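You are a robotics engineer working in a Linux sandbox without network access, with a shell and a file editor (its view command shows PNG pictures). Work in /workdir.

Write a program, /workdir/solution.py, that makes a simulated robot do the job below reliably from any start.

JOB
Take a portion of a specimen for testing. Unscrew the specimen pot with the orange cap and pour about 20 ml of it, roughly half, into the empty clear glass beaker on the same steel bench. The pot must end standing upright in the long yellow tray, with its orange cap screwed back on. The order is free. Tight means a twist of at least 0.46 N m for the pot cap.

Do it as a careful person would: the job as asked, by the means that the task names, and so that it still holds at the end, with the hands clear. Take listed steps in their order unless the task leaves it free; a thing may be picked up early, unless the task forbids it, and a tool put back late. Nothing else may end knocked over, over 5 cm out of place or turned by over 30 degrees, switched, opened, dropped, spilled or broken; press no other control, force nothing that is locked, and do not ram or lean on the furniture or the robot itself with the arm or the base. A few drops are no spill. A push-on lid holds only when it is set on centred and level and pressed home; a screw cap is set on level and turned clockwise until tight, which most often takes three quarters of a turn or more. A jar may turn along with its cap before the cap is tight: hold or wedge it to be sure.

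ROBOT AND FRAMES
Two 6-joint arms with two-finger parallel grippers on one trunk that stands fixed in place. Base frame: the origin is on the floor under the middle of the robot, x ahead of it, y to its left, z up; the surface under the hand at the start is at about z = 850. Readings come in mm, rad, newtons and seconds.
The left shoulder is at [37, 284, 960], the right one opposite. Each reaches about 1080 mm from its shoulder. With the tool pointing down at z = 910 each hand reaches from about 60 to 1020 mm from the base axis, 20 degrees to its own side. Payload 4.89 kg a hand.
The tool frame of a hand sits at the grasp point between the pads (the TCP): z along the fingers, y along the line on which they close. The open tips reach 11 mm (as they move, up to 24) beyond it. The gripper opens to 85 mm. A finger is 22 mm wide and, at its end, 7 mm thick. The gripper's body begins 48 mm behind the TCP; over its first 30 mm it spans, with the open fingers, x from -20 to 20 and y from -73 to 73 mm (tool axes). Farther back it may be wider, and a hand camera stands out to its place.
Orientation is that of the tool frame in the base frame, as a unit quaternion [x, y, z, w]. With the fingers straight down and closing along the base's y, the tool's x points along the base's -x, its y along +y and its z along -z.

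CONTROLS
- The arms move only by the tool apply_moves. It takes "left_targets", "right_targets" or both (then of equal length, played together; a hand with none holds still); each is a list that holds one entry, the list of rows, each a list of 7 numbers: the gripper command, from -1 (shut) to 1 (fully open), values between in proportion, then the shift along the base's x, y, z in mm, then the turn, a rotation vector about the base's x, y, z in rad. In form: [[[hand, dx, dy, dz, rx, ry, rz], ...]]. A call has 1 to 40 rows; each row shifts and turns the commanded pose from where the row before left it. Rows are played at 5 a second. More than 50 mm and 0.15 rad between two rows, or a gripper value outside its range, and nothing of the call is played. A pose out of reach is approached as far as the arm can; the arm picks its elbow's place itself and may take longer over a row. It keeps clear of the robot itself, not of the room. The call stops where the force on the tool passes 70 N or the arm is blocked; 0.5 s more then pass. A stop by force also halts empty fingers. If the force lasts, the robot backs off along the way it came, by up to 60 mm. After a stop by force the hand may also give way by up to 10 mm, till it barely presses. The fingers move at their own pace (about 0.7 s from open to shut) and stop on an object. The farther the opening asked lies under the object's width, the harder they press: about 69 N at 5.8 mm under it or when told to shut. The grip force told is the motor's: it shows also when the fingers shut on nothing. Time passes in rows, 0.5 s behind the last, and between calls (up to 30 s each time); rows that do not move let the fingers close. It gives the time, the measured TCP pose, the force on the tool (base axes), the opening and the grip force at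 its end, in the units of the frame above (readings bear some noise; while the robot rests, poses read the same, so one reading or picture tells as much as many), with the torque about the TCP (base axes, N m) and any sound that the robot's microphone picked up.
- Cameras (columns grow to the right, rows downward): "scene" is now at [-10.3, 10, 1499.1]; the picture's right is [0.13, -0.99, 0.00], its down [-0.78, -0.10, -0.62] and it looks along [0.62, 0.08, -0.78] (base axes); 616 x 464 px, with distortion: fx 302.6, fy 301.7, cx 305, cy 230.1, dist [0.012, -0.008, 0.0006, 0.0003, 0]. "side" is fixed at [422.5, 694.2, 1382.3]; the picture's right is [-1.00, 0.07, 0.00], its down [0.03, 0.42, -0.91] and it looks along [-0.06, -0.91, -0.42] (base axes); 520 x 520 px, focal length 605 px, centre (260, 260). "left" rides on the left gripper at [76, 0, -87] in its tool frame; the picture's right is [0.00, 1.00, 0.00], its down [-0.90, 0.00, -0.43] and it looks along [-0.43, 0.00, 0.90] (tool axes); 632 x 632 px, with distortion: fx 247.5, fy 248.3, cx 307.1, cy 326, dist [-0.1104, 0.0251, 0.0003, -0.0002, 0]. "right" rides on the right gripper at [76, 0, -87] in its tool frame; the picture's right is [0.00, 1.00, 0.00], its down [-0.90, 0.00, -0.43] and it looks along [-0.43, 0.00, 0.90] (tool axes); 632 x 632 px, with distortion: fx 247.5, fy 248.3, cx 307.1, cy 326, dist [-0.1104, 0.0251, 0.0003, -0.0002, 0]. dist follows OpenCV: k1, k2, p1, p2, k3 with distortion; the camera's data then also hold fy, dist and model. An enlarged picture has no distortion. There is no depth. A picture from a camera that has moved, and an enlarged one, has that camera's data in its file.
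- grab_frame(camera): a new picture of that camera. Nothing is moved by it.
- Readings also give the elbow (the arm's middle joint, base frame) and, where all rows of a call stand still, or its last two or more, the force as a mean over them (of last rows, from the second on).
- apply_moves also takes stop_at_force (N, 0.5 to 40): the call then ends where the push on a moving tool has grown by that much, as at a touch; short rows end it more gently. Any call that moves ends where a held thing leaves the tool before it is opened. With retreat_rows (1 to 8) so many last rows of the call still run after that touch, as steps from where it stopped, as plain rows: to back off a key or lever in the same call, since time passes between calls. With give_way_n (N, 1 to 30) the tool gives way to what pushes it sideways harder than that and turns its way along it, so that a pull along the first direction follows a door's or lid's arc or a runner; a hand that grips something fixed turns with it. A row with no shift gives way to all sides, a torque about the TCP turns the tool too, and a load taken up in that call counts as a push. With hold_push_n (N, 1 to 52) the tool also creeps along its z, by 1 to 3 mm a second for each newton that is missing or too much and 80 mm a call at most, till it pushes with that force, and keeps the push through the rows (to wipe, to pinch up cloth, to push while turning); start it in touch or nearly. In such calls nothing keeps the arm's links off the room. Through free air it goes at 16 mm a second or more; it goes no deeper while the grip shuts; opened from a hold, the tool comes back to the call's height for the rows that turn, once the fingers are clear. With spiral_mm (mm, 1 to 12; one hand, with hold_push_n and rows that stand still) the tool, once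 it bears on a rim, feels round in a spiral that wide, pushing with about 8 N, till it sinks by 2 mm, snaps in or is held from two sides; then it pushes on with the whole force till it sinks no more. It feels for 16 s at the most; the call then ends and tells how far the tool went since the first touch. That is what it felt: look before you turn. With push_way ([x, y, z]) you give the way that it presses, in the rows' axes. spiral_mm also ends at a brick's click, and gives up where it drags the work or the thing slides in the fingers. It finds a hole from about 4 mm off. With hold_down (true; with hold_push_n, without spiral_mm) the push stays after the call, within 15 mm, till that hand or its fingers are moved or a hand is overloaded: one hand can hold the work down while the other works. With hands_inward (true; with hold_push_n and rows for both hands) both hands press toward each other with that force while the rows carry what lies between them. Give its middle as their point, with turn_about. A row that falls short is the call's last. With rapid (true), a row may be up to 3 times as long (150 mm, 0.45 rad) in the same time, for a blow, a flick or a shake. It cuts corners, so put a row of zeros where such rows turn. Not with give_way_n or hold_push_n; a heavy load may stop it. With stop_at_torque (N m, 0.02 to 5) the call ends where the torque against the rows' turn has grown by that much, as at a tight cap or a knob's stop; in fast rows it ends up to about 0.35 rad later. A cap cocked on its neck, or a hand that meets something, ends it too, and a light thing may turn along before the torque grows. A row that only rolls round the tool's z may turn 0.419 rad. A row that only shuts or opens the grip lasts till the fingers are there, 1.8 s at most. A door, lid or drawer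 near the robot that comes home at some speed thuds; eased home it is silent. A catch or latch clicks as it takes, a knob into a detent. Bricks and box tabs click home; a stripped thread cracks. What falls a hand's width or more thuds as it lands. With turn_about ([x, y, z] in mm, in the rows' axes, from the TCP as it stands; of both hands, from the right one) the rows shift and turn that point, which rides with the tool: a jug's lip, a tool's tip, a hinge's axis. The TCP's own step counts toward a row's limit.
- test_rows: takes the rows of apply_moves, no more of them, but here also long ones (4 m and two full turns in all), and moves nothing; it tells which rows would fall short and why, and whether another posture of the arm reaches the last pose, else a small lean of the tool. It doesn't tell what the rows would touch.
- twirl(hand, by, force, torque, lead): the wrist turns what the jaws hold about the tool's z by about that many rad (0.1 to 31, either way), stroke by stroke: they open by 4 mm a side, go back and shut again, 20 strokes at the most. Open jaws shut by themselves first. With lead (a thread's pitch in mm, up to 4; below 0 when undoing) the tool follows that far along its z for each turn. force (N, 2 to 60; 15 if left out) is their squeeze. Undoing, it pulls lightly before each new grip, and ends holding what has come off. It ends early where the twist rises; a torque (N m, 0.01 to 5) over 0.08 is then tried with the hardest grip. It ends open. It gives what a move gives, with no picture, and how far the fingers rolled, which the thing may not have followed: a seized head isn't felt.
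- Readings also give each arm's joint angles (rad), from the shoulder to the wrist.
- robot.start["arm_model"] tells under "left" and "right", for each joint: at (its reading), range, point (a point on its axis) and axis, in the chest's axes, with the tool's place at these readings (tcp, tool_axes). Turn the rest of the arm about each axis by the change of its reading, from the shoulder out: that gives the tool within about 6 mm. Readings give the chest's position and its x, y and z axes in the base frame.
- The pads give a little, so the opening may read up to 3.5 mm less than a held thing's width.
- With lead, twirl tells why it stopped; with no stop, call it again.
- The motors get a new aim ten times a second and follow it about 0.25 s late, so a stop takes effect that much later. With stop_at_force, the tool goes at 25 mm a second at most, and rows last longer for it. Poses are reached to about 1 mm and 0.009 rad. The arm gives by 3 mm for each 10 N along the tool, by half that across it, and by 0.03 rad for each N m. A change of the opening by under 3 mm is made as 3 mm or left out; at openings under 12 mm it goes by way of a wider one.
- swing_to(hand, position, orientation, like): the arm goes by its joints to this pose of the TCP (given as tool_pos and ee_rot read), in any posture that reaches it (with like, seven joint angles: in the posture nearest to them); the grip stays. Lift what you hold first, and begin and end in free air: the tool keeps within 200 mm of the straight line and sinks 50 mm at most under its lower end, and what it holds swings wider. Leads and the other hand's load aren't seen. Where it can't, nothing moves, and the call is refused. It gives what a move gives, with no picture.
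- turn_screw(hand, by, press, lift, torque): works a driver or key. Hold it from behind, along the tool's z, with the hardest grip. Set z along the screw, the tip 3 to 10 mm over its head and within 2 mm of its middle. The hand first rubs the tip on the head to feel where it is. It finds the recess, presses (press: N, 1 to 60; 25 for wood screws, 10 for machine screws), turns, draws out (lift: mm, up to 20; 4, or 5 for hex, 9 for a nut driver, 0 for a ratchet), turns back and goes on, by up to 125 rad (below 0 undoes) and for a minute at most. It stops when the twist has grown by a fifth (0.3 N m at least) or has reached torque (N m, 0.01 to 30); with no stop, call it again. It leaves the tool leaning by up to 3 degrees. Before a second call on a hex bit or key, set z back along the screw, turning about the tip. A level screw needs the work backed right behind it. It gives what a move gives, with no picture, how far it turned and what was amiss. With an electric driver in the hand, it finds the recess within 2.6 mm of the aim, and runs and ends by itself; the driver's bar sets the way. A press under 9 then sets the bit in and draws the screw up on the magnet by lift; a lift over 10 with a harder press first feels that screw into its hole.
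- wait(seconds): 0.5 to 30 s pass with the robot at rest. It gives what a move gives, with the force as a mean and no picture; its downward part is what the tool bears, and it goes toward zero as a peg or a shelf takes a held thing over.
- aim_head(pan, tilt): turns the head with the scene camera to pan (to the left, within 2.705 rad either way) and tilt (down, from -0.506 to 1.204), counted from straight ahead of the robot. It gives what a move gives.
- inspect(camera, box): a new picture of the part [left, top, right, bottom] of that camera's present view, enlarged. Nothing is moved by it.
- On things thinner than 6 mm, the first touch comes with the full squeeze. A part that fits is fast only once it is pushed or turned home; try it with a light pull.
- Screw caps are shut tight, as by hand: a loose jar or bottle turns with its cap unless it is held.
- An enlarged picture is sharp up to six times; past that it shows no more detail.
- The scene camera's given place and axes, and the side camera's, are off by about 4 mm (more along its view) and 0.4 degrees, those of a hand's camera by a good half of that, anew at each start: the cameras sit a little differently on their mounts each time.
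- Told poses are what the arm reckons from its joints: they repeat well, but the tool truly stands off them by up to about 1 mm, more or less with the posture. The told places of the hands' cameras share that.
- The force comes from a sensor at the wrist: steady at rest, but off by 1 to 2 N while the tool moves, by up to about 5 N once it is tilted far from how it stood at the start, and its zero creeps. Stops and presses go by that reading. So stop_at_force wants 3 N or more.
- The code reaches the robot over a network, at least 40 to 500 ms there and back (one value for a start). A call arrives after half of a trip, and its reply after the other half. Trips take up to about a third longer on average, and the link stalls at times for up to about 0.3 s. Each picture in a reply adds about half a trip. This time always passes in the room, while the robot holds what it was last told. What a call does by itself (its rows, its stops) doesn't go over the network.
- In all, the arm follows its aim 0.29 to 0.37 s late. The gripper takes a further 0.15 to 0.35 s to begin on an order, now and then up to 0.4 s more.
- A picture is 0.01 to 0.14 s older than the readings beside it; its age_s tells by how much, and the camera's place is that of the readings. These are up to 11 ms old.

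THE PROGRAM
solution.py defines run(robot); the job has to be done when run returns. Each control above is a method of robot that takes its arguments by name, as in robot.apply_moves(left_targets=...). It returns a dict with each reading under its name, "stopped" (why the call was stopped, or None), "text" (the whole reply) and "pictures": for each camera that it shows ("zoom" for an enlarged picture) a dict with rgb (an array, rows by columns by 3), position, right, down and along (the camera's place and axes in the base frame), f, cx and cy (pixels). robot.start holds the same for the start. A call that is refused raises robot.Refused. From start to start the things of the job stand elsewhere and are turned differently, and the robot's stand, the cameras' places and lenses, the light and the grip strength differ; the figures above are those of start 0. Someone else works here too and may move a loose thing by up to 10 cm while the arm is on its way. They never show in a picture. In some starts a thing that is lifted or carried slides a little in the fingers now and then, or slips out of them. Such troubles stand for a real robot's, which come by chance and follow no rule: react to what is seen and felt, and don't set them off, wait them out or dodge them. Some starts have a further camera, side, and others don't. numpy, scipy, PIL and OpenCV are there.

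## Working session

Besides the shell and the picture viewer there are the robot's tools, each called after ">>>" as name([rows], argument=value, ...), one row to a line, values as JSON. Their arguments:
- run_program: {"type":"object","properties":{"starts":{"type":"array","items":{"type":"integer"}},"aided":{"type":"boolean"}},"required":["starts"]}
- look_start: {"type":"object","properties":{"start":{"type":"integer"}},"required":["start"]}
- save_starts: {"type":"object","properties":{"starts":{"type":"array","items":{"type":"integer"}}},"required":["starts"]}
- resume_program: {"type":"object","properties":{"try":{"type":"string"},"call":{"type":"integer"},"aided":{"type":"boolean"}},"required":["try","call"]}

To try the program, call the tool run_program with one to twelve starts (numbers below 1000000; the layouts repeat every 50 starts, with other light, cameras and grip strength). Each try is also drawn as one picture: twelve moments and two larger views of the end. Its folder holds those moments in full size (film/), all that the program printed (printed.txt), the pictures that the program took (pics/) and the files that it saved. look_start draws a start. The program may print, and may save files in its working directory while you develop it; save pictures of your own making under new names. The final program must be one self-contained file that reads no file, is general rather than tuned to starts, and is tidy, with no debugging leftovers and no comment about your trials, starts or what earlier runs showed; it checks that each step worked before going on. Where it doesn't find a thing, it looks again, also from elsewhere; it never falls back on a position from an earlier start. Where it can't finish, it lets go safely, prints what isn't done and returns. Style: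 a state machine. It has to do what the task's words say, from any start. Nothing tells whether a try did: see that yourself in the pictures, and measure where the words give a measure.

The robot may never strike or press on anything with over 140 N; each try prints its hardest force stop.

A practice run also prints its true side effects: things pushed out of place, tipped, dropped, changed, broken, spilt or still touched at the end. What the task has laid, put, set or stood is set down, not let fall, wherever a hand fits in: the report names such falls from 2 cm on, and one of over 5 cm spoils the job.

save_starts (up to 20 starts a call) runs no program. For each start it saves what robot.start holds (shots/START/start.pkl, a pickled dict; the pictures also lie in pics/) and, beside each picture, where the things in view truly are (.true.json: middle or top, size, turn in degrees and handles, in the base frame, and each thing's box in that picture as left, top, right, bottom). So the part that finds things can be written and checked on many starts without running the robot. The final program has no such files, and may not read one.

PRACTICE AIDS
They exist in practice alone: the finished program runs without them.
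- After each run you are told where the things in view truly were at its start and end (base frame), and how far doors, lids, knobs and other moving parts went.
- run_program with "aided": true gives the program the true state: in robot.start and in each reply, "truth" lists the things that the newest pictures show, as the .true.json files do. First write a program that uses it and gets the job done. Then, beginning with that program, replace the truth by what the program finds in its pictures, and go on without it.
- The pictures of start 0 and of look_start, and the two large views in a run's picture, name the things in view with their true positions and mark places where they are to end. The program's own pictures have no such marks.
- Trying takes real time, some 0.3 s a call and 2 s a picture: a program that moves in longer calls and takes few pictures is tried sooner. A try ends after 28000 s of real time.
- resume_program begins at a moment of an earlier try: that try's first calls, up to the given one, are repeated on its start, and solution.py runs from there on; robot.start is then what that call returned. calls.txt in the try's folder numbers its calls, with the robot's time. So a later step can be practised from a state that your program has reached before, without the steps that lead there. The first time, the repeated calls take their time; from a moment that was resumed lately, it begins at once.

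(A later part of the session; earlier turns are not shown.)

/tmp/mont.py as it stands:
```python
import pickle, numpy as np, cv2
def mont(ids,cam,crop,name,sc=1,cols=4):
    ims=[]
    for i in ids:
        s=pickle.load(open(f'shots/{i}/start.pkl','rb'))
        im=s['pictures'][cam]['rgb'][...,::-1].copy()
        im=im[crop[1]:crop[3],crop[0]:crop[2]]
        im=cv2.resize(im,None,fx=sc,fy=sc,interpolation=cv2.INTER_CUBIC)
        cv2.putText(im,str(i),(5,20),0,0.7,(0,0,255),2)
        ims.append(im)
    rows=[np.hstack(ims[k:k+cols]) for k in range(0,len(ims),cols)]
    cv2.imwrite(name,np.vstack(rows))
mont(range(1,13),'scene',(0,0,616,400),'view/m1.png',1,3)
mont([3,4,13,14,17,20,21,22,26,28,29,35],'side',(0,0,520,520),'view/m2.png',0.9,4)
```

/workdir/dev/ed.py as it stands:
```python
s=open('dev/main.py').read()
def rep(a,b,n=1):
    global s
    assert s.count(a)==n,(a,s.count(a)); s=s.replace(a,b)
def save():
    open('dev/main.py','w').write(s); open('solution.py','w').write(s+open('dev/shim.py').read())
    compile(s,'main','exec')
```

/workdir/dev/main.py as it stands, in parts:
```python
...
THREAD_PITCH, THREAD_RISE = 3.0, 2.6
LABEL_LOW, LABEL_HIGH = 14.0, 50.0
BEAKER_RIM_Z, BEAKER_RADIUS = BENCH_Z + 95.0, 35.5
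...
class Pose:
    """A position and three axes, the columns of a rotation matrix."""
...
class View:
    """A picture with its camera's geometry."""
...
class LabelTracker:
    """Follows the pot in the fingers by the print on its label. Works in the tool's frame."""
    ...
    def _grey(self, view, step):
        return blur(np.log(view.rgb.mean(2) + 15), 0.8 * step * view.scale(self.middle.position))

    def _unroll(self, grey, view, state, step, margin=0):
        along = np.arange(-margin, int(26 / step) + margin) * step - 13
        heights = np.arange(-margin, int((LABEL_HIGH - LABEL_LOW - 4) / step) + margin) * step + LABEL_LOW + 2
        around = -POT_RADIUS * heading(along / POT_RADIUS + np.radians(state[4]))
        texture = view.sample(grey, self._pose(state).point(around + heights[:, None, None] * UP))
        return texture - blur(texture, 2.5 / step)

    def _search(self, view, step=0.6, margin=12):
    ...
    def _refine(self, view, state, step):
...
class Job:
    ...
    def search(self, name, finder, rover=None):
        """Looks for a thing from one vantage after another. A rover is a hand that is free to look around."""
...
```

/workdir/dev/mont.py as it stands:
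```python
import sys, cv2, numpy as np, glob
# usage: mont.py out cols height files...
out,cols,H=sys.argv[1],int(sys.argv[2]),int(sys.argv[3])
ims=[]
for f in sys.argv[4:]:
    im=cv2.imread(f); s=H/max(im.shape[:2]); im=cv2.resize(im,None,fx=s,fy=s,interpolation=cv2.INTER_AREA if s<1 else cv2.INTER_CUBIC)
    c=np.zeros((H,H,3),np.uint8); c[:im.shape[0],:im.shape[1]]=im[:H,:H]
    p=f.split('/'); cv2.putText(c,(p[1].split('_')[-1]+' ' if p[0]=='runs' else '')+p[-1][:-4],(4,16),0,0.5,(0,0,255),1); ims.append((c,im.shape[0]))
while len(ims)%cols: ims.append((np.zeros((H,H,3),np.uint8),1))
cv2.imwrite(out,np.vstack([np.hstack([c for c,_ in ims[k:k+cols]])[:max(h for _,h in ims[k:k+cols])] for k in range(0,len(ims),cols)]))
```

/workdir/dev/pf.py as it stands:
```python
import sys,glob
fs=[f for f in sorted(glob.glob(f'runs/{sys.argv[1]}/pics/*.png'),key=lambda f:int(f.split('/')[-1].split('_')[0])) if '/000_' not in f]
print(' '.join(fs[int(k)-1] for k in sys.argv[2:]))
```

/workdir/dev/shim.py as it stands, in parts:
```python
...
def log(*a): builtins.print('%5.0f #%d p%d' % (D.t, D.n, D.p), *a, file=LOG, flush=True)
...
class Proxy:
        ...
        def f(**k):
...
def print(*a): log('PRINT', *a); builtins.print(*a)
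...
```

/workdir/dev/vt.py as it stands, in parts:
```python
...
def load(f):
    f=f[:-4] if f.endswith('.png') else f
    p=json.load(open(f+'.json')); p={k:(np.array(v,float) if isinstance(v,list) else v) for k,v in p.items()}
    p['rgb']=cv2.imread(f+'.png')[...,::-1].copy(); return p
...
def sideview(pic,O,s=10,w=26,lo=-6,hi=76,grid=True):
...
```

>>> run_program(starts=[0,1,4,7,15,18], aided=true)

```text
start 0: the program ran to its end; ended at 281 s after 230 calls; force stops 0; side effects: none; picture: runs/016_start0/film.png
truly, at the start (base frame, mm): specimen pot middle [445.0, 50.0, 884.0], turned 90.0 degrees; lab beaker middle [463.0, -171.0, 897.0], turned -1.0 degrees; drip tray top [574.0, 14.0, 854.0], turned -99.0 degrees; pot cap middle [425.0, 230.0, 915.0], turned 90.0 degrees; incubator switch middle [650.0, -450.0, 1111.0], turned to 0.0 degrees (shut 0.0, open 90.0); wire loop middle [581.0, -222.0, 960.0], turned 90.0 degrees; wire loop middle [581.0, -178.0, 960.0], turned 90.0 degrees; tube cap middle [603.0, 366.0, 948.0], turned -66.0 degrees; tube cap middle [567.0, 402.0, 948.0], turned -99.0 degrees; specimen pot middle [425.0, 230.0, 884.0], turned 90.0 degrees; pot cap middle [445.0, 50.0, 915.0], turned 90.0 degrees; petri dish lid middle [585.0, 215.0, 861.0], turned -65.0 degrees; tube cap middle [567.0, 438.0, 948.0], turned -110.0 degrees; sample tube middle [603.0, 366.0, 903.0], turned -66.0 degrees; chocolate agar dish middle [585.0, 215.0, 857.0], turned -65.0 degrees; tube cap middle [603.0, 438.0, 948.0], turned -77.0 degrees
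truly, at the end (base frame, mm): specimen pot middle [575.0, 6.0, 888.0], turned -96.0 degrees; lab beaker middle [463.0, -171.0, 897.0], turned -1.0 degrees; drip tray top [574.0, 14.0, 854.0], turned -99.0 degrees; incubator switch middle [650.0, -450.0, 1111.0], turned to 0.0 degrees (shut 0.0, open 90.0); tube cap middle [567.0, 402.0, 948.0], turned -99.0 degrees; tube cap middle [567.0, 438.0, 948.0], turned -110.0 degrees; pot cap middle [425.0, 230.0, 915.0], turned 90.0 degrees; tube cap middle [603.0, 366.0, 948.0], turned -66.0 degrees; tube cap middle [603.0, 438.0, 948.0], turned -77.0 degrees; incubator door middle [592.0, -546.0, 981.0], turned to 0.0 degrees (shut 0.0, open 110.0); tube cap middle [603.0, 474.0, 948.0], turned -88.0 degrees; sample tube middle [567.0, 402.0, 903.0], turned -99.0 degrees; wire loop middle [581.0, -222.0, 960.0], turned 90.0 degrees; specimen pot middle [425.0, 230.0, 884.0], turned 90.0 degrees; sample tube middle [567.0, 438.0, 903.0], turned -110.0 degrees; sample tube middle [603.0, 366.0, 903.0], turned -66.0 degrees
truly, parts that move: incubator switch turns from 0 (shut) to 90 (open) degrees: 0 at the start, 0 to 0 on the way, 0 at the end; incubator door turns from 0 (shut) to 110 (open) degrees: 0 at the start, 0 to 0 on the way, 0 at the end; steriliser switch turns from 0 (shut) to 90 (open) degrees: 0 at the start, 0 to 0 on the way, 0 at the end; block heater switch turns from 0 (shut) to 90 (open) degrees: 0 at the start, 0 to 0 on the way, 0 at the end
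Poured 19.4 of 38.1 ml.

start 1: the program ran to its end; ended at 294 s after 244 calls; force stops 0; side effects: none; picture: runs/016_start1/film.png
truly, at the start (base frame, mm): specimen pot middle [495.0, 100.0, 884.0], turned 90.0 degrees; lab beaker middle [368.0, -205.0, 897.0], turned 19.0 degrees; drip tray top [653.0, 34.0, 854.0], turned 109.0 degrees; pot cap middle [495.0, 100.0, 915.0], turned 90.0 degrees; pot cap middle [475.0, 280.0, 915.0], turned 90.0 degrees; wire loop middle [631.0, -172.0, 960.0], turned 90.0 degrees; wire loop middle [631.0, -128.0, 960.0], turned 90.0 degrees; incubator switch middle [700.0, -400.0, 1111.0], turned to 0.0 degrees (shut 0.0, open 90.0); specimen pot middle [475.0, 280.0, 884.0], turned 90.0 degrees; loop stand middle [625.0, -150.0, 872.0], turned -90.0 degrees; tube cap middle [653.0, 416.0, 948.0], turned -66.0 degrees; petri dish lid middle [635.0, 265.0, 861.0], turned -65.0 degrees; tube cap middle [617.0, 452.0, 948.0], turned -99.0 degrees; chocolate agar dish middle [635.0, 265.0, 857.0], turned -65.0 degrees
truly, at the end (base frame, mm): specimen pot middle [652.0, 38.0, 888.0], turned -108.0 degrees; lab beaker middle [368.0, -205.0, 897.0], turned 19.0 degrees; drip tray top [653.0, 34.0, 854.0], turned 109.0 degrees; incubator switch middle [700.0, -400.0, 1111.0], turned to 0.0 degrees (shut 0.0, open 90.0); pot cap middle [475.0, 280.0, 915.0], turned 90.0 degrees; tube cap middle [617.0, 452.0, 948.0], turned -99.0 degrees; specimen pot middle [475.0, 280.0, 884.0], turned 90.0 degrees; incubator door middle [642.0, -495.0, 981.0], turned to 0.0 degrees (shut 0.0, open 110.0); tube cap middle [617.0, 488.0, 948.0], turned -110.0 degrees; tube cap middle [653.0, 416.0, 948.0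], turned -66.0 degrees; tube cap middle [653.0, 488.0, 948.0], turned -77.0 degrees; sample tube middle [617.0, 452.0, 903.0], turned -99.0 degrees; tube cap middle [653.0, 524.0, 948.0], turned -88.0 degrees; sample tube middle [617.0, 488.0, 903.0], turned -110.0 degrees; sample tube middle [653.0, 416.0, 903.0], turned -66.0 degrees; wire loop middle [631.0, -172.0, 960.0], turned 90.0 degrees
truly, parts that move: incubator switch turns from 0 (shut) to 90 (open) degrees: 0 at the start, 0 to 0 on the way, 0 at the end; incubator door turns from 0 (shut) to 110 (open) degrees: 0 at the start, 0 to 0 on the way, 0 at the end; steriliser switch turns from 0 (shut) to 90 (open) degrees: 0 at the start, 0 to 0 on the way, 0 at the end; block heater switch turns from 0 (shut) to 90 (open) degrees: 0 at the start, 0 to 0 on the way, 0 at the end
Poured 21.0 of 37.8 ml.

start 4: the program ran to its end; ended at 306 s after 224 calls; force stops 0; side effects: none; picture: runs/016_start4/film.png
truly, at the start (base frame, mm): specimen pot middle [445.0, 100.0, 884.0], turned 90.0 degrees; lab beaker middle [482.0, -10.0, 897.0], turned 78.0 degrees; drip tray top [579.0, 54.0, 854.0], turned 88.0 degrees; wire loop middle [581.0, -172.0, 960.0], turned 90.0 degrees; wire loop middle [581.0, -128.0, 960.0], turned 90.0 degrees; incubator switch middle [650.0, -400.0, 1111.0], turned to 0.0 degrees (shut 0.0, open 90.0); pot cap middle [425.0, 280.0, 915.0], turned 90.0 degrees; tube cap middle [567.0, 452.0, 948.0], turned -99.0 degrees; tube cap middle [603.0, 416.0, 948.0], turned -66.0 degrees; loop stand middle [575.0, -150.0, 872.0], turned -90.0 degrees; tube cap middle [567.0, 488.0, 948.0], turned -110.0 degrees; specimen pot middle [425.0, 280.0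, 884.0], turned 90.0 degrees; tube cap middle [603.0, 488.0, 948.0], turned -77.0 degrees; sample tube middle [567.0, 452.0, 903.0], turned -99.0 degrees; sample tube middle [603.0, 416.0, 903.0], turned -66.0 degrees; tube cap middle [603.0, 524.0, 948.0], turned -88.0 degrees
truly, at the end (base frame, mm): specimen pot middle [580.0, 60.0, 888.0], turned 118.0 degrees; lab beaker middle [482.0, -10.0, 897.0], turned 78.0 degrees; drip tray top [579.0, 54.0, 854.0], turned 88.0 degrees; incubator switch middle [650.0, -400.0, 1111.0], turned to 0.0 degrees (shut 0.0, open 90.0); pot cap middle [425.0, 280.0, 915.0], turned 90.0 degrees; tube cap middle [567.0, 452.0, 948.0], turned -99.0 degrees; incubator door middle [592.0, -496.0, 981.0], turned to 0.0 degrees (shut 0.0, open 110.0); tube cap middle [567.0, 488.0, 948.0], turned -110.0 degrees; tube cap middle [603.0, 416.0, 948.0], turned -66.0 degrees; specimen pot middle [425.0, 280.0, 884.0], turned 90.0 degrees; tube cap middle [603.0, 488.0, 948.0], turned -77.0 degrees; tube cap middle [603.0, 524.0, 948.0], turned -88.0 degrees; sample tube middle [567.0, 452.0, 903.0], turned -99.0 degrees; sample tube middle [567.0, 488.0, 903.0], turned -110.0 degrees; sample tube middle [603.0, 416.0, 903.0], turned -66.0 degrees; wire loop middle [581.0, -172.0, 960.0], turned 90.0 degrees
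truly, parts that move: incubator switch turns from 0 (shut) to 90 (open) degrees: 0 at the start, 0 to 0 on the way, 0 at the end; incubator door turns from 0 (shut) to 110 (open) degrees: 0 at the start, 0 to 0 on the way, 0 at the end; steriliser switch turns from 0 (shut) to 90 (open) degrees: 0 at the start, 0 to 0 on the way, 0 at the end; block heater switch turns from 0 (shut) to 90 (open) degrees: 0 at the start, 0 to 0 on the way, 0 at the end
Poured 20.9 of 38.0 ml.

start 7: the program ran to its end; ended at 356 s after 234 calls; force stops 0; side effects: none; picture: runs/016_start7/film.png
truly, at the start (base frame, mm): specimen pot middle [445.0, 50.0, 884.0], turned 90.0 degrees; lab beaker middle [483.0, -231.0, 897.0], turned 122.0 degrees; drip tray top [580.0, -10.0, 854.0], turned 90.0 degrees; pot cap middle [445.0, 50.0, 915.0], turned 90.0 degrees; pot cap middle [425.0, 230.0, 915.0], turned 90.0 degrees; wire loop middle [581.0, -178.0, 960.0], turned 90.0 degrees; wire loop middle [581.0, -222.0, 960.0], turned 90.0 degrees; specimen pot middle [425.0, 230.0, 884.0], turned 90.0 degrees
truly, at the end (base frame, mm): specimen pot middle [581.0, -5.0, 888.0], turned -107.0 degrees; lab beaker middle [483.0, -231.0, 897.0], turned 122.0 degrees; drip tray top [580.0, -10.0, 854.0], turned 90.0 degrees; incubator switch middle [650.0, -450.0, 1111.0], turned to 0.0 degrees (shut 0.0, open 90.0); tube cap middle [567.0, 402.0, 948.0], turned -99.0 degrees; tube cap middle [567.0, 438.0, 948.0], turned -110.0 degrees; pot cap middle [425.0, 230.0, 915.0], turned 90.0 degrees; tube cap middle [603.0, 366.0, 948.0], turned -66.0 degrees; tube cap middle [603.0, 438.0, 948.0], turned -77.0 degrees; incubator door middle [592.0, -546.0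, 981.0], turned to 0.0 degrees (shut 0.0, open 110.0); tube cap middle [603.0, 474.0, 948.0], turned -88.0 degrees; sample tube middle [567.0, 402.0, 903.0], turned -99.0 degrees; wire loop middle [581.0, -222.0, 960.0], turned 90.0 degrees; specimen pot middle [425.0, 230.0, 884.0], turned 90.0 degrees; sample tube middle [567.0, 438.0, 903.0], turned -110.0 degrees; sample tube middle [603.0, 366.0, 903.0], turned -66.0 degrees
truly, parts that move: incubator switch turns from 0 (shut) to 90 (open) degrees: 0 at the start, 0 to 0 on the way, 0 at the end; incubator door turns from 0 (shut) to 110 (open) degrees: 0 at the start, 0 to 0 on the way, 0 at the end; steriliser switch turns from 0 (shut) to 90 (open) degrees: 0 at the start, 0 to 0 on the way, 0 at the end; block heater switch turns from 0 (shut) to 90 (open) degrees: 0 at the start, 0 to 0 on the way, 0 at the end
Poured 20.9 of 37.9 ml.

start 15: the program ran to its end; ended at 262 s after 230 calls; force stops 0; side effects: none; picture: runs/016_start15/film.png
truly, at the start (base frame, mm): specimen pot middle [445.0, 150.0, 884.0], turned 90.0 degrees; lab beaker middle [417.0, -213.0, 897.0], turned 52.0 degrees; drip tray top [591.0, 102.0, 854.0], turned 72.0 degrees; wire loop middle [581.0, -78.0, 960.0], turned 90.0 degrees; wire loop middle [581.0, -122.0, 960.0], turned 90.0 degrees; pot cap middle [445.0, 150.0, 915.0], turned 90.0 degrees; pot cap middle [425.0, 330.0, 915.0], turned 90.0 degrees; loop stand middle [575.0, -100.0, 872.0], turned -90.0 degrees; incubator switch middle [650.0, -350.0, 1111.0], turned to 0.0 degrees (shut 0.0, open 90.0); specimen pot middle [425.0, 330.0, 884.0], turned 90.0 degrees; yellow drip tray middle [591.0, 101.0, 871.0], turned 72.0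 degrees; tube cap middle [603.0, 466.0, 948.0], turned -66.0 degrees
truly, at the end (base frame, mm): specimen pot middle [591.0, 108.0, 888.0], turned -97.0 degrees; lab beaker middle [417.0, -213.0, 897.0], turned 52.0 degrees; drip tray top [591.0, 102.0, 854.0], turned 72.0 degrees; incubator switch middle [650.0, -350.0, 1111.0], turned to 0.0 degrees (shut 0.0, open 90.0); pot cap middle [425.0, 330.0, 915.0], turned 90.0 degrees; incubator door middle [592.0, -446.0, 981.0], turned to 0.0 degrees (shut 0.0, open 110.0); specimen pot middle [425.0, 330.0, 884.0], turned 90.0 degrees; tube cap middle [567.0, 502.0, 948.0], turned -99.0 degrees; tube cap middle [603.0, 466.0, 948.0], turned -66.0 degrees; tube cap middle [567.0, 538.0, 948.0], turned -110.0 degrees; tube cap middle [603.0, 538.0, 948.0], turned -77.0 degrees; sample tube middle [567.0, 502.0, 903.0], turned -99.0 degrees; tube cap middle [603.0, 574.0, 948.0], turned -88.0 degrees; sample tube middle [603.0, 466.0, 903.0], turned -66.0 degrees; sample tube middle [567.0, 538.0, 903.0], turned -110.0 degrees; petri dish lid middle [585.0, 315.0, 861.0], turned -65.0 degrees
truly, parts that move: incubator switch turns from 0 (shut) to 90 (open) degrees: 0 at the start, 0 to 0 on the way, 0 at the end; incubator door turns from 0 (shut) to 110 (open) degrees: 0 at the start, 0 to 0 on the way, 0 at the end; steriliser switch turns from 0 (shut) to 90 (open) degrees: 0 at the start, 0 to 0 on the way, 0 at the end; block heater switch turns from 0 (shut) to 90 (open) degrees: 0 at the start, 0 to 0 on the way, 0 at the end
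Poured 20.4 of 38.0 ml.

start 18: the program ran to its end; ended at 295 s after 244 calls; force stops 0; side effects: none; picture: runs/016_start18/film.png
truly, at the start (base frame, mm): specimen pot middle [445.0, 100.0, 884.0], turned 90.0 degrees; lab beaker middle [308.0, 7.0, 897.0], turned 116.0 degrees; drip tray top [551.0, 30.0, 854.0], turned -99.0 degrees; pot cap middle [425.0, 280.0, 915.0], turned 90.0 degrees; tube cap middle [603.0, 416.0, 948.0], turned -66.0 degrees; tube cap middle [567.0, 452.0, 948.0], turned -99.0 degrees; wire loop middle [581.0, -128.0, 960.0], turned 90.0 degrees; wire loop middle [581.0, -172.0, 960.0], turned 90.0 degrees; specimen pot middle [425.0, 280.0, 884.0], turned 90.0 degrees; tube cap middle [567.0, 488.0, 948.0], turned -110.0 degrees; tube cap middle [603.0, 488.0, 948.0], turned -77.0 degrees; pot cap middle [445.0, 100.0, 915.0], turned 90.0 degrees; sample tube middle [603.0, 416.0, 903.0], turned -66.0 degrees; incubator switch middle [650.0, -400.0, 1111.0], turned to 0.0 degrees (shut 0.0, open 90.0); sample tube middle [567.0, 452.0, 903.0], turned -99.0 degrees; petri dish lid middle [585.0, 265.0, 861.0], turned -65.0 degrees
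truly, at the end (base frame, mm): specimen pot middle [551.0, 24.0, 888.0], turned 83.0 degrees; lab beaker middle [308.0, 7.0, 897.0], turned 116.0 degrees; drip tray top [551.0, 30.0, 854.0], turned -99.0 degrees; incubator switch middle [650.0, -400.0, 1111.0], turned to 0.0 degrees (shut 0.0, open 90.0); pot cap middle [425.0, 280.0, 915.0], turned 90.0 degrees; tube cap middle [567.0, 452.0, 948.0], turned -99.0 degrees; incubator door middle [592.0, -495.0, 981.0], turned to 0.0 degrees (shut 0.0, open 110.0); tube cap middle [567.0, 488.0, 948.0], turned -110.0 degrees; tube cap middle [603.0, 416.0, 948.0], turned -66.0 degrees; specimen pot middle [425.0, 280.0, 884.0], turned 90.0 degrees; tube cap middle [603.0, 488.0, 948.0], turned -77.0 degrees; tube cap middle [603.0, 524.0, 948.0], turned -88.0 degrees; sample tube middle [567.0, 452.0, 903.0], turned -99.0 degrees; sample tube middle [567.0, 488.0, 903.0], turned -110.0 degrees; sample tube middle [603.0, 416.0, 903.0], turned -66.0 degrees; wire loop middle [581.0, -172.0, 960.0], turned 90.0 degrees
truly, parts that move: incubator switch turns from 0 (shut) to 90 (open) degrees: 0 at the start, 0 to 0 on the way, 0 at the end; incubator door turns from 0 (shut) to 110 (open) degrees: 0 at the start, 0 to 0 on the way, 0 at the end; steriliser switch turns from 0 (shut) to 90 (open) degrees: 0 at the start, 0 to 0 on the way, 0 at the end; block heater switch turns from 0 (shut) to 90 (open) degrees: 0 at the start, 0 to 0 on the way, 0 at the end
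Poured 20.8 of 38.0 ml.
```

```bash
cd /workdir; for r in runs/016*; do echo $r; grep -o "^ *[0-9]* #[0-9]* p[0-9]* [A-Z_]\{3,\}" $r/log.txt | awk '{printf "%s ",$4}'; echo; grep "track\|match_b" $r/log.txt | tail -n +4 | cut -c1-110; done
```

```text
runs/016_start0
SURVEY CALIBRATE CALIBRATE PICK GAUGE HAND_OVER UNSCREW AIM POUR SEAT_CAP TIGHTEN TAKE_BACK GAUGE PLACE VERIFY FINISH PRINT END 
  171 #141 p62   track [ 0.1  0.   0.1 -0.  -0. ] 0.94  |spe[447, -145, 1100] y-141 t25 |pot[389, -119, 1287] 
  171 #143 p64   match_beaker -> [ 465.5 -170.5  945. ] 0.62 
  174 #146 p66   track [ 0.1  0.   0.1 -0.1  0. ] 0.89  |spe[446, -151, 1016] y-140 t40 |pot[389, -119, 1287] 
  174 #148 p68   match_beaker -> [ 464.5 -171.   945. ] 0.44 
  184 #152 p70   track [0.2 0.1 0.2 0.  0. ] 0.88  |spe[443, -151, 986] y-140 t40 |pot[389, -119, 1287] y165 t
  190 #157 p72   track [ 0.1  0.   0.   0.  -0.1] 1.00  |spe[389, 1, 1173] y-155 t0 |pot[389, -119, 1287] y165
  191 #160 p74   track [ 0.2  0.   0.1  0.  -0.2] 1.00  |spe[391, 1, 1175] y-155 t1 |pot[389, -119, 1287] y165
runs/016_start1
SURVEY CALIBRATE CALIBRATE PICK GAUGE HAND_OVER UNSCREW AIM POUR POUR SEAT_CAP TIGHTEN TAKE_BACK GAUGE PLACE VERIFY FINISH PRINT END 
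  161 #141 p62   track [ 0.1 -0.   0.  -0.  -0. ] 0.96  |spe[356, -184, 1100] y-151 t25 |pot[391, -119, 1288] 
  161 #143 p64   match_beaker -> [ 368.5 -204.5  945. ] 0.74 
  163 #146 p66   track [ 0.1 -0.   0.1 -0.1 -0. ] 0.92  |spe[350, -182, 1014] y-150 t41 |pot[391, -119, 1288] 
  163 #148 p68   match_beaker -> [ 368.5 -204.5  945. ] 0.57 
  173 #152 p70   track [-1.4  0.2  2.1 -4.2 -8.1] 0.87  |spe[350, -180, 986] y-157 t38 |pot[391, -119, 1288] y
  174 #155 p72   track [-1.5  0.2  2.1 -4.2 -8.1] 0.87  |spe[349, -181, 1015] y-156 t41 |pot[391, -119, 1288] 
  174 #157 p74   match_beaker -> [ 368.5 -204.   945. ] 0.61 
  183 #161 p76   track [-1.4  0.2  2.2 -4.2 -8.1] 0.88  |spe[349, -179, 984] y-156 t42 |pot[391, -119, 1288] y
  190 #166 p78   track [-4.4  0.3  3.2 -6.9 -7.9] 0.91  |spe[387, 3, 1173] y-166 t2 |pot[391, -119, 1288] y162
  191 #169 p80   track [-4.4  0.3  3.2 -6.9 -7.9] 0.91  |spe[390, 0, 1171] y-166 t1 |pot[391, -119, 1288] y162
runs/016_start15
SURVEY CALIBRATE CALIBRATE PICK GAUGE HAND_OVER UNSCREW AIM POUR SEAT_CAP TIGHTEN TAKE_BACK GAUGE PLACE VERIFY FINISH PRINT END 
  159 #141 p62   track [ 0.2  0.   0.2 -0.   0. ] 0.95  |spe[391, -194, 1100] y-148 t25 |pot[389, -120, 1287] 
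  159 #143 p64   match_beaker -> [ 418.5 -212.5  945. ] 0.54 
  162 #146 p66   track [ 0.2  0.   0.2 -0.1  0.1] 0.91  |spe[399, -190, 1015] y-145 t41 |pot[389, -120, 1287] 
  162 #148 p68   match_beaker -> [ 419.5 -210.5  945. ] 0.41 
  171 #152 p70   track [ 0.2  0.   0.2 -0.1 -0. ] 0.92  |spe[401, -188, 985] y-145 t41 |pot[389, -120, 1287] y
  177 #157 p72   track [ 0.1 -0.   0.1 -0.  -0.1] 1.00  |spe[388, 0, 1173] y-155 t1 |pot[389, -120, 1287] y164
  178 #160 p74   track [ 0.1 -0.   0.   0.  -0.2] 1.00  |spe[391, 0, 1174] y-155 t0 |pot[389, -120, 1287] y164
runs/016_start18
SURVEY CALIBRATE CALIBRATE PICK GAUGE HAND_OVER UNSCREW AIM POUR POUR POUR SEAT_CAP TIGHTEN TAKE_BACK GAUGE PLACE VERIFY FINISH PRINT END 
  165 #141 p62   track [-1.7 -0.   0.6 -1.9 -0.4] 0.95  |spe[287, -13, 1101] y-62 t23 |pot[391, 119, 1290] y-6
  165 #143 p64   match_beaker -> [306.    7.5 945. ] 0.94 
  168 #146 p66   track [-1.7 -0.   0.5 -1.9 -0.5] 0.93  |spe[285, -12, 1016] y-60 t41 |pot[391, 119, 1290] y-6
  168 #148 p68   match_beaker -> [307.    7.5 945. ] 0.50 
  178 #152 p70   track [-1.7  0.   0.8 -3.8 -0.3] 0.72  |spe[286, -12, 986] y-59 t41 |pot[391, 119, 1290] y-65
  180 #155 p72   track [-1.5 -0.1  0.8 -1.9 -0.6] 0.86  |spe[285, -13, 1016] y-59 t43 |pot[391, 119, 1290] y-6
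  180 #157 p74   match_beaker -> [306.5   7.  945. ] 0.53 
  189 #161 p76   track [-1.5  0.   0.9 -3.6 -0.4] 0.74  |spe[285, -13, 986] y-60 t41 |pot[391, 119, 1290] y-65
  191 #164 p78   track [-1.4 -0.1  0.9 -2.  -0.7] 0.85  |spe[285, -13, 1016] y-59 t42 |pot[391, 119, 1290] y-6
  191 #166 p80   match_beaker -> [306.5   7.  945. ] 0.52 
  201 #170 p82   track [-1.3 -0.1  1.  -2.2 -0.8] 0.79  |spe[285, -13, 986] y-59 t41 |pot[391, 119, 1290] y-65
  207 #175 p84   track [-1.3 -0.   1.  -2.1 -0.4] 0.98  |spe[388, 1, 1174] y-50 t0 |pot[391, 119, 1290] y-65 t
  209 #178 p86   track [-1.3 -0.   1.  -2.1 -0.4] 0.98  |spe[390, -1, 1174] y-50 t0 |pot[391, 119, 1290] y-65 
runs/016_start4
SURVEY CALIBRATE CALIBRATE PICK GAUGE HAND_OVER UNSCREW AIM POUR SEAT_CAP TIGHTEN TAKE_BACK GAUGE PLACE VERIFY FINISH PRINT END 
  185 #141 p62   track [ 0.1 -0.   0.1 -0.1 -0. ] 0.94  |spe[461, -16, 1100] y-75 t25 |pot[390, 119, 1288] y-6
  185 #143 p64   match_beaker -> [482. -10. 945.] 0.48 
  189 #146 p66   track [ 0.1 -0.   0.1 -0.2  0. ] 0.94  |spe[458, -25, 1016] y-73 t41 |pot[390, 119, 1288] y-6
  189 #148 p68   match_beaker -> [482.5 -10.5 945. ] 0.37 
  200 #152 p70   track [ 0.2 -0.   0.2  0.1 -0.1] 0.90  |spe[458, -25, 986] y-73 t41 |pot[390, 119, 1288] y-65
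  207 #157 p72   track [ 0.2 -0.   0.2 -0.2  0.1] 0.99  |spe[391, 0, 1175] y-50 t0 |pot[390, 119, 1288] y-65 t
runs/016_start7
SURVEY CALIBRATE CALIBRATE PICK GAUGE HAND_OVER UNSCREW AIM POUR POUR SEAT_CAP TIGHTEN TAKE_BACK GAUGE PLACE VERIFY FINISH PRINT END 
  205 #141 p62   track [-1.6  0.3  1.3 -4.7 -7.1] 0.91  |spe[467, -209, 1101] y-153 t21 |pot[392, -122, 1286] 
  205 #143 p64   match_beaker -> [ 480.5 -228.5  945. ] 0.62 
  209 #146 p66   track [-3.4  0.3  1.8 -7.9 -7. ] 0.88  |spe[458, -206, 1016] y-151 t38 |pot[392, -122, 1286] 
  209 #148 p68   match_beaker -> [ 480.5 -228.5  945. ] 0.52 
  220 #152 p70   track [ -5.3   0.4   2.4 -10.4  -6.7] 0.88  |spe[458, -206, 987] y-152 t38 |pot[392, -122, 12
  223 #155 p72   track [ -5.2   0.4   2.4 -10.4  -6.7] 0.87  |spe[459, -207, 1014] y-151 t41 |pot[392, -122, 1
  223 #157 p74   match_beaker -> [ 480.5 -228.   945. ] 0.54 
  234 #161 p76   track [ -5.2   0.5   2.5 -10.4  -6.6] 0.87  |spe[458, -206, 985] y-150 t41 |pot[392, -122, 12
  242 #166 p78   track [ -5.1   0.4   2.5 -10.5  -6.8] 0.92  |spe[388, 1, 1173] y-166 t0 |pot[392, -122, 1286]
```

```bash
cd /workdir; python3 dev/mont.py view/a.png 3 420 $(python3 dev/pf.py 016_start18 60 66 70 72 82 84)
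```

```text
(no output)
```

View /workdir/view/a.png

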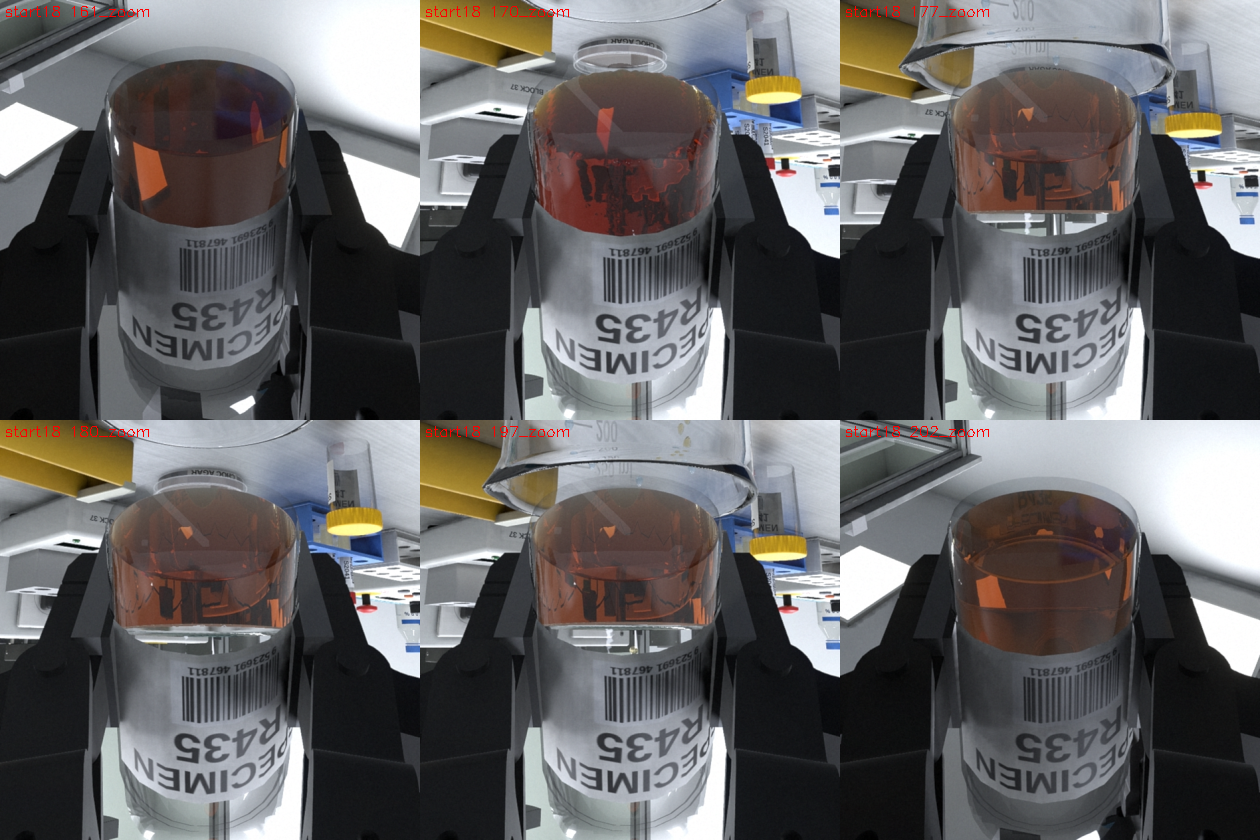

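View /workdir/runs/016_start7/film.png

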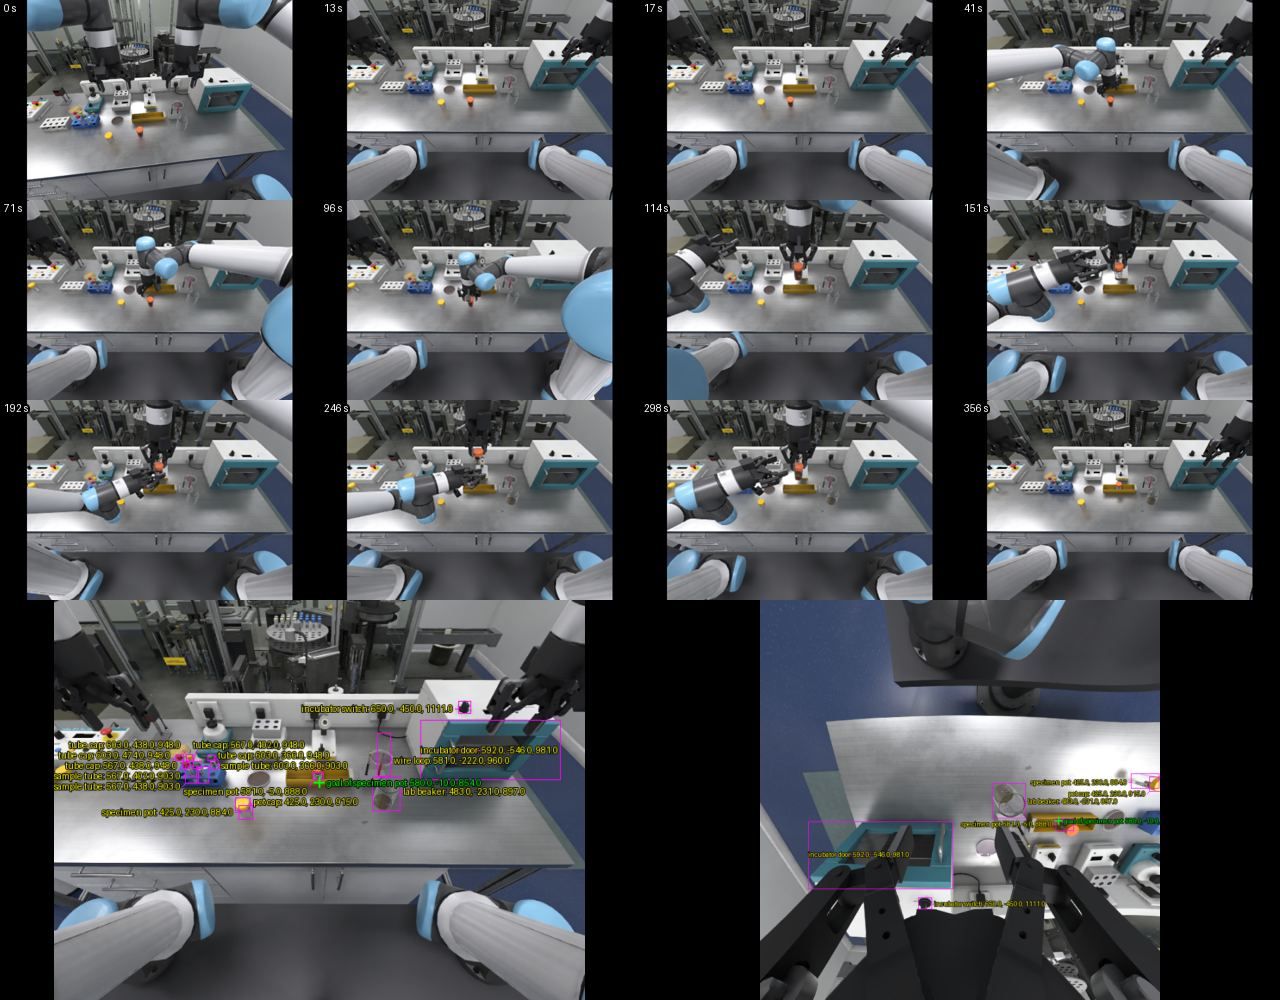

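```bash
cd /workdir && cat > dev/t_tr.py <<'E'
import sys,re,glob; sys.path.insert(0,'dev')
from vt import load
import main as V, numpy as np, cv2
np.set_printoptions(precision=1,suppress=True,linewidth=200)
def files(r): return [f for f in sorted(glob.glob(f'{r}/pics/*.png'),key=lambda f:int(f.split('/')[-1].split('_')[0])) if '/000_' not in f]
MA=np.array([[0,1,0],[-0.9025,0,-0.4308],[-0.4308,0,0.9025]]).T
ims=[]
if len(sys.argv)>2: V.LABEL_LOW,V.LABEL_HIGH=float(sys.argv[2]),float(sys.argv[3])
for r in sorted(glob.glob(sys.argv[1])):
    L=open(r+'/log.txt').read().split('\n'); fs=files(r)
    m=[np.array(x.split(),float) for x in re.findall(r'\[([^\]]*)\]',[l for l in L if 'mounts' in l][0])]
    k=int(re.search(r' p(\d+)',[l for l in L if ' AIM ' in l][0])[1]); side='left' if 'left' in fs[k-2] else 'right'
    mount=V.Pose(np.array([75.8,0,-87.2])+m[side=='right'],MA)
    T=V.LabelTracker(V.View(load(fs[k-1]),mount),V.POT_IN_HAND); ims.append(T.prints[0.25]); s=r[5:]
    for l in L:
        if ' track ' in l:
            v=V.View(load(fs[int(re.search(r' p(\d+)',l)[1])-1]),mount); st=T._search(v)
            for step in T.prints: st,sc=T._refine(v,st,step)
            T.state=st; s+=' | %.1f %.1f %.1f %.2f'%(st[0],st[2],st[3],sc)
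    ims.append(T._unroll(T._grey(v,0.25),v,st,0.25)); print(s)
im=np.hstack(ims[:12]); cv2.imwrite('view/a.png',np.clip(128+im/im.std()*45,0,255).astype(np.uint8))
E
python3 dev/t_tr.py 'runs/016*' 17 49;  python3 dev/t_tr.py 'runs/016*'
```

```text
016_start0 | 0.0 0.0 -0.0 0.95 | 0.1 0.0 -0.0 0.89 | 0.1 0.1 -0.1 0.89 | 0.1 0.0 0.0 1.00 | 0.1 0.1 0.0 1.00
016_start1 | 0.1 0.0 -0.1 0.95 | 0.1 0.1 -0.1 0.92 | -2.0 1.2 -3.7 0.86 | -2.0 1.2 -3.7 0.87 | -1.9 1.2 -3.7 0.87 | -4.9 2.2 -6.3 0.92 | -4.9 2.2 -6.3 0.93
016_start15 | 0.0 -0.0 0.0 0.96 | 0.1 0.0 -0.0 0.92 | 0.1 0.1 -0.0 0.92 | 0.1 0.1 -0.0 1.00 | 0.1 0.0 0.0 1.00
016_start18 | -1.7 0.6 -1.9 0.95 | -1.7 0.6 -1.9 0.94 | -1.6 0.7 -1.9 0.94 | -1.6 0.7 -1.9 0.94 | -1.5 0.7 -1.9 0.93 | -1.5 0.7 -2.0 0.93 | -1.4 0.8 -2.0 0.93 | -1.4 0.8 -1.9 0.98 | -1.4 0.9 -1.9 0.98
016_start4 | 0.1 0.1 -0.0 0.95 | 0.0 0.0 -0.0 0.94 | 0.1 0.1 -0.1 0.95 | 0.2 0.2 -0.1 1.00
016_start7 | -2.6 0.2 -4.1 0.91 | -4.5 0.4 -7.0 0.87 | -6.3 1.0 -9.5 0.86 | -6.3 1.0 -9.5 0.86 | -6.2 1.0 -9.6 0.86 | -6.2 1.0 -9.5 0.94
016_start0 | 0.1 0.0 -0.1 0.94 | 0.1 0.1 -0.1 0.87 | 0.3 0.1 1.4 0.74 | 0.1 0.0 -0.0 0.99 | 0.1 0.1 -0.0 0.99
016_start1 | 0.1 0.1 -0.1 0.95 | 0.2 0.2 -0.1 0.90 | -1.8 1.4 -3.8 0.74 | -2.0 1.3 -4.0 0.74 | -1.7 1.5 -3.9 0.74 | -4.9 2.2 -6.3 0.90 | -4.9 2.2 -6.3 0.92
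016_start15 | 0.0 -0.0 0.0 0.96 | 0.1 0.0 -0.0 0.92 | 0.1 0.1 -0.0 0.92 | 0.1 0.1 -0.0 1.00 | 0.1 0.0 0.0 1.00
016_start18 | -1.6 0.7 -1.9 0.94 | -1.7 0.6 -1.9 0.93 | -1.5 0.4 0.9 0.68 | -1.6 0.7 -1.7 0.81 | -1.5 0.5 0.9 0.67 | -1.5 0.7 -1.8 0.81 | -1.5 0.7 -1.9 0.75 | -1.3 0.9 -2.0 0.97 | -1.3 0.9 -2.0 0.97
016_start4 | 0.1 0.1 -0.1 0.93 | 0.0 0.0 -0.1 0.92 | 0.1 -0.0 0.6 0.74 | 0.2 0.1 -0.1 0.98
016_start7 | -2.6 0.2 -4.2 0.91 | -4.5 0.4 -7.1 0.88 | -6.3 1.0 -9.6 0.87 | -6.3 1.0 -9.6 0.87 | -6.2 1.1 -9.6 0.87 | -6.2 1.0 -9.6 0.94
```

View /workdir/view/a.png

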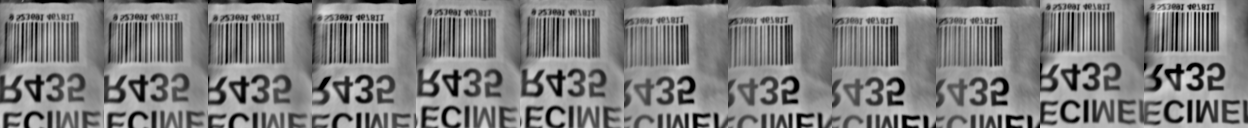

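```bash
cd /workdir && python3 - <<'E'
exec(open('dev/ed.py').read())
rep("LABEL_LOW, LABEL_HIGH = 14.0, 50.0","PRINT_LOW, PRINT_HIGH = 19.5, 47.5  # the label's printed part, clear of its edges")
rep("int((LABEL_HIGH - LABEL_LOW - 4) / step) + margin) * step + LABEL_LOW + 2","int((PRINT_HIGH - PRINT_LOW) / step) + margin) * step + PRINT_LOW")
save()
E
python3 - <<'E'
import sys,re,glob; sys.path.insert(0,'/workdir/dev')
import os; os.chdir('/workdir')
from vt import *
def files(r): return [f for f in sorted(glob.glob(f'{r}/pics/*.png'),key=lambda f:int(f.split('/')[-1].split('_')[0])) if '/000_' not in f]
rows=[[],[]]
for r in sorted(glob.glob('runs/016*')):
    L=[l for l in open(r+'/log.txt') if 'liquid_level' in l]; fs=files(r); print(r,[l.split()[-1] for l in L])
    for row,l in zip(rows,(L[0],L[-1])):
        row.append(sideview(load(fs[int(re.search(r' p(\d+)',l)[1])-1]),[390,0,1140],s=6,w=24))
cv2.imwrite('view/a.png',np.vstack([np.hstack(r) for r in rows]))
E
```

```text
runs/016_start0 ['48.76', '49.00', '26.07', '26.61']
runs/016_start1 ['48.33', '48.58', '24.05', 'None', '24.10']
runs/016_start15 ['48.65', '48.80', '24.87', '25.14']
runs/016_start18 ['48.53', '48.80', '24.25', '24.70']
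runs/016_start4 ['48.55', '48.80', '24.89', '23.83']
runs/016_start7 ['48.64', '48.64', '24.29', '24.31']
```

View /workdir/view/a.png

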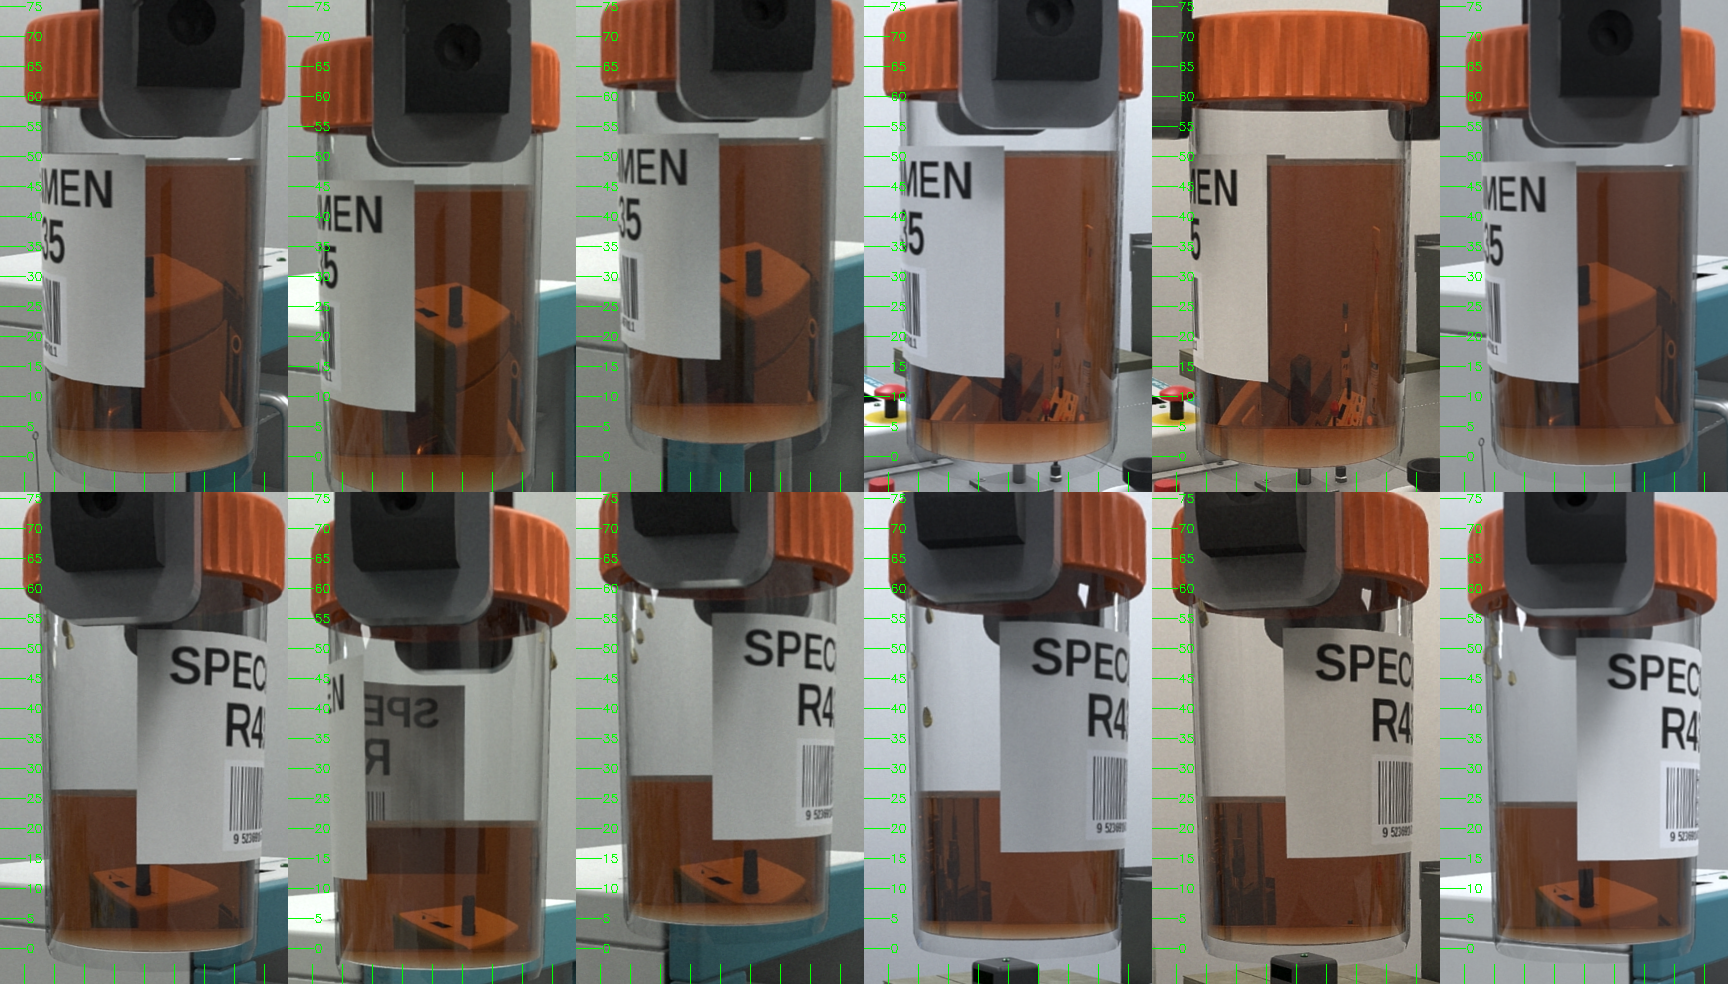

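```bash
cd /workdir && for r in runs/016*; do echo $r $(grep " UNSCREW\| AIM\| TIGHTEN\| TAKE_BACK" $r/log.txt | grep -o "spe\[[^]]*\] y[-0-9]*" | awk '{printf "%s ",$NF}') "|" $(sed -n '/SEAT_CAP/,/TAKE_BACK/p' $r/log.txt | grep -c "sank\|spiral") "|" $(sed -n '/ TIGHTEN/,/TAKE_BACK/p' $r/log.txt | grep -o "roll [-0-9.]* twist [-0-9.]*" | awk '{printf "%s:%s ",$2,$4}') $(grep " TIGHTEN" $r/log.txt | grep -o "C \[[^]]*\]"); done
```

```text
runs/016_start0 y-155 y-155 y-155 y-166 | 0 | -1.51:-0.32 -1.55:0.31 -1.61:0.16 -1.65:0.35 -1.70:0.47 -1.75:0.53 -1.79:0.61 -1.84:0.69 -1.90:0.77 C [ 391.4 1.2 1208. ]
runs/016_start1 y-158 y-158 y-166 y-168 | 1 | -1.52:-0.47 -1.54:0.06 -1.59:0.51 -1.65:0.61 -1.70:0.72 C [ 391.6 0.2 1202.9]
runs/016_start15 y-155 y-155 y-155 y-166 | 0 | -1.50:-0.35 -1.53:0.35 -1.58:0.35 -1.64:0.20 -1.68:0.48 -1.73:0.55 -1.77:0.61 -1.82:0.69 -1.87:0.74 C [ 391.7 -0.1 1206.2]
runs/016_start18 y-50 y-50 y-50 y-52 | 0 | -1.52:-0.47 -1.54:0.16 -1.60:0.52 -1.65:0.63 -1.70:0.71 C [ 389.9 -0.5 1207.3]
runs/016_start4 y-50 y-50 y-50 y-51 | 1 | -1.51:-0.47 -1.52:0.35 -1.57:0.51 -1.63:0.60 -1.68:0.71 C [ 391.1 -0.9 1206.1]
runs/016_start7 y-158 y-158 y-166 y-168 | 1 | -1.50:-0.40 -1.53:0.21 -1.58:0.48 -1.63:0.57 -1.68:0.69 -1.73:0.78 C [ 388.4 0.3 1204. ]
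```

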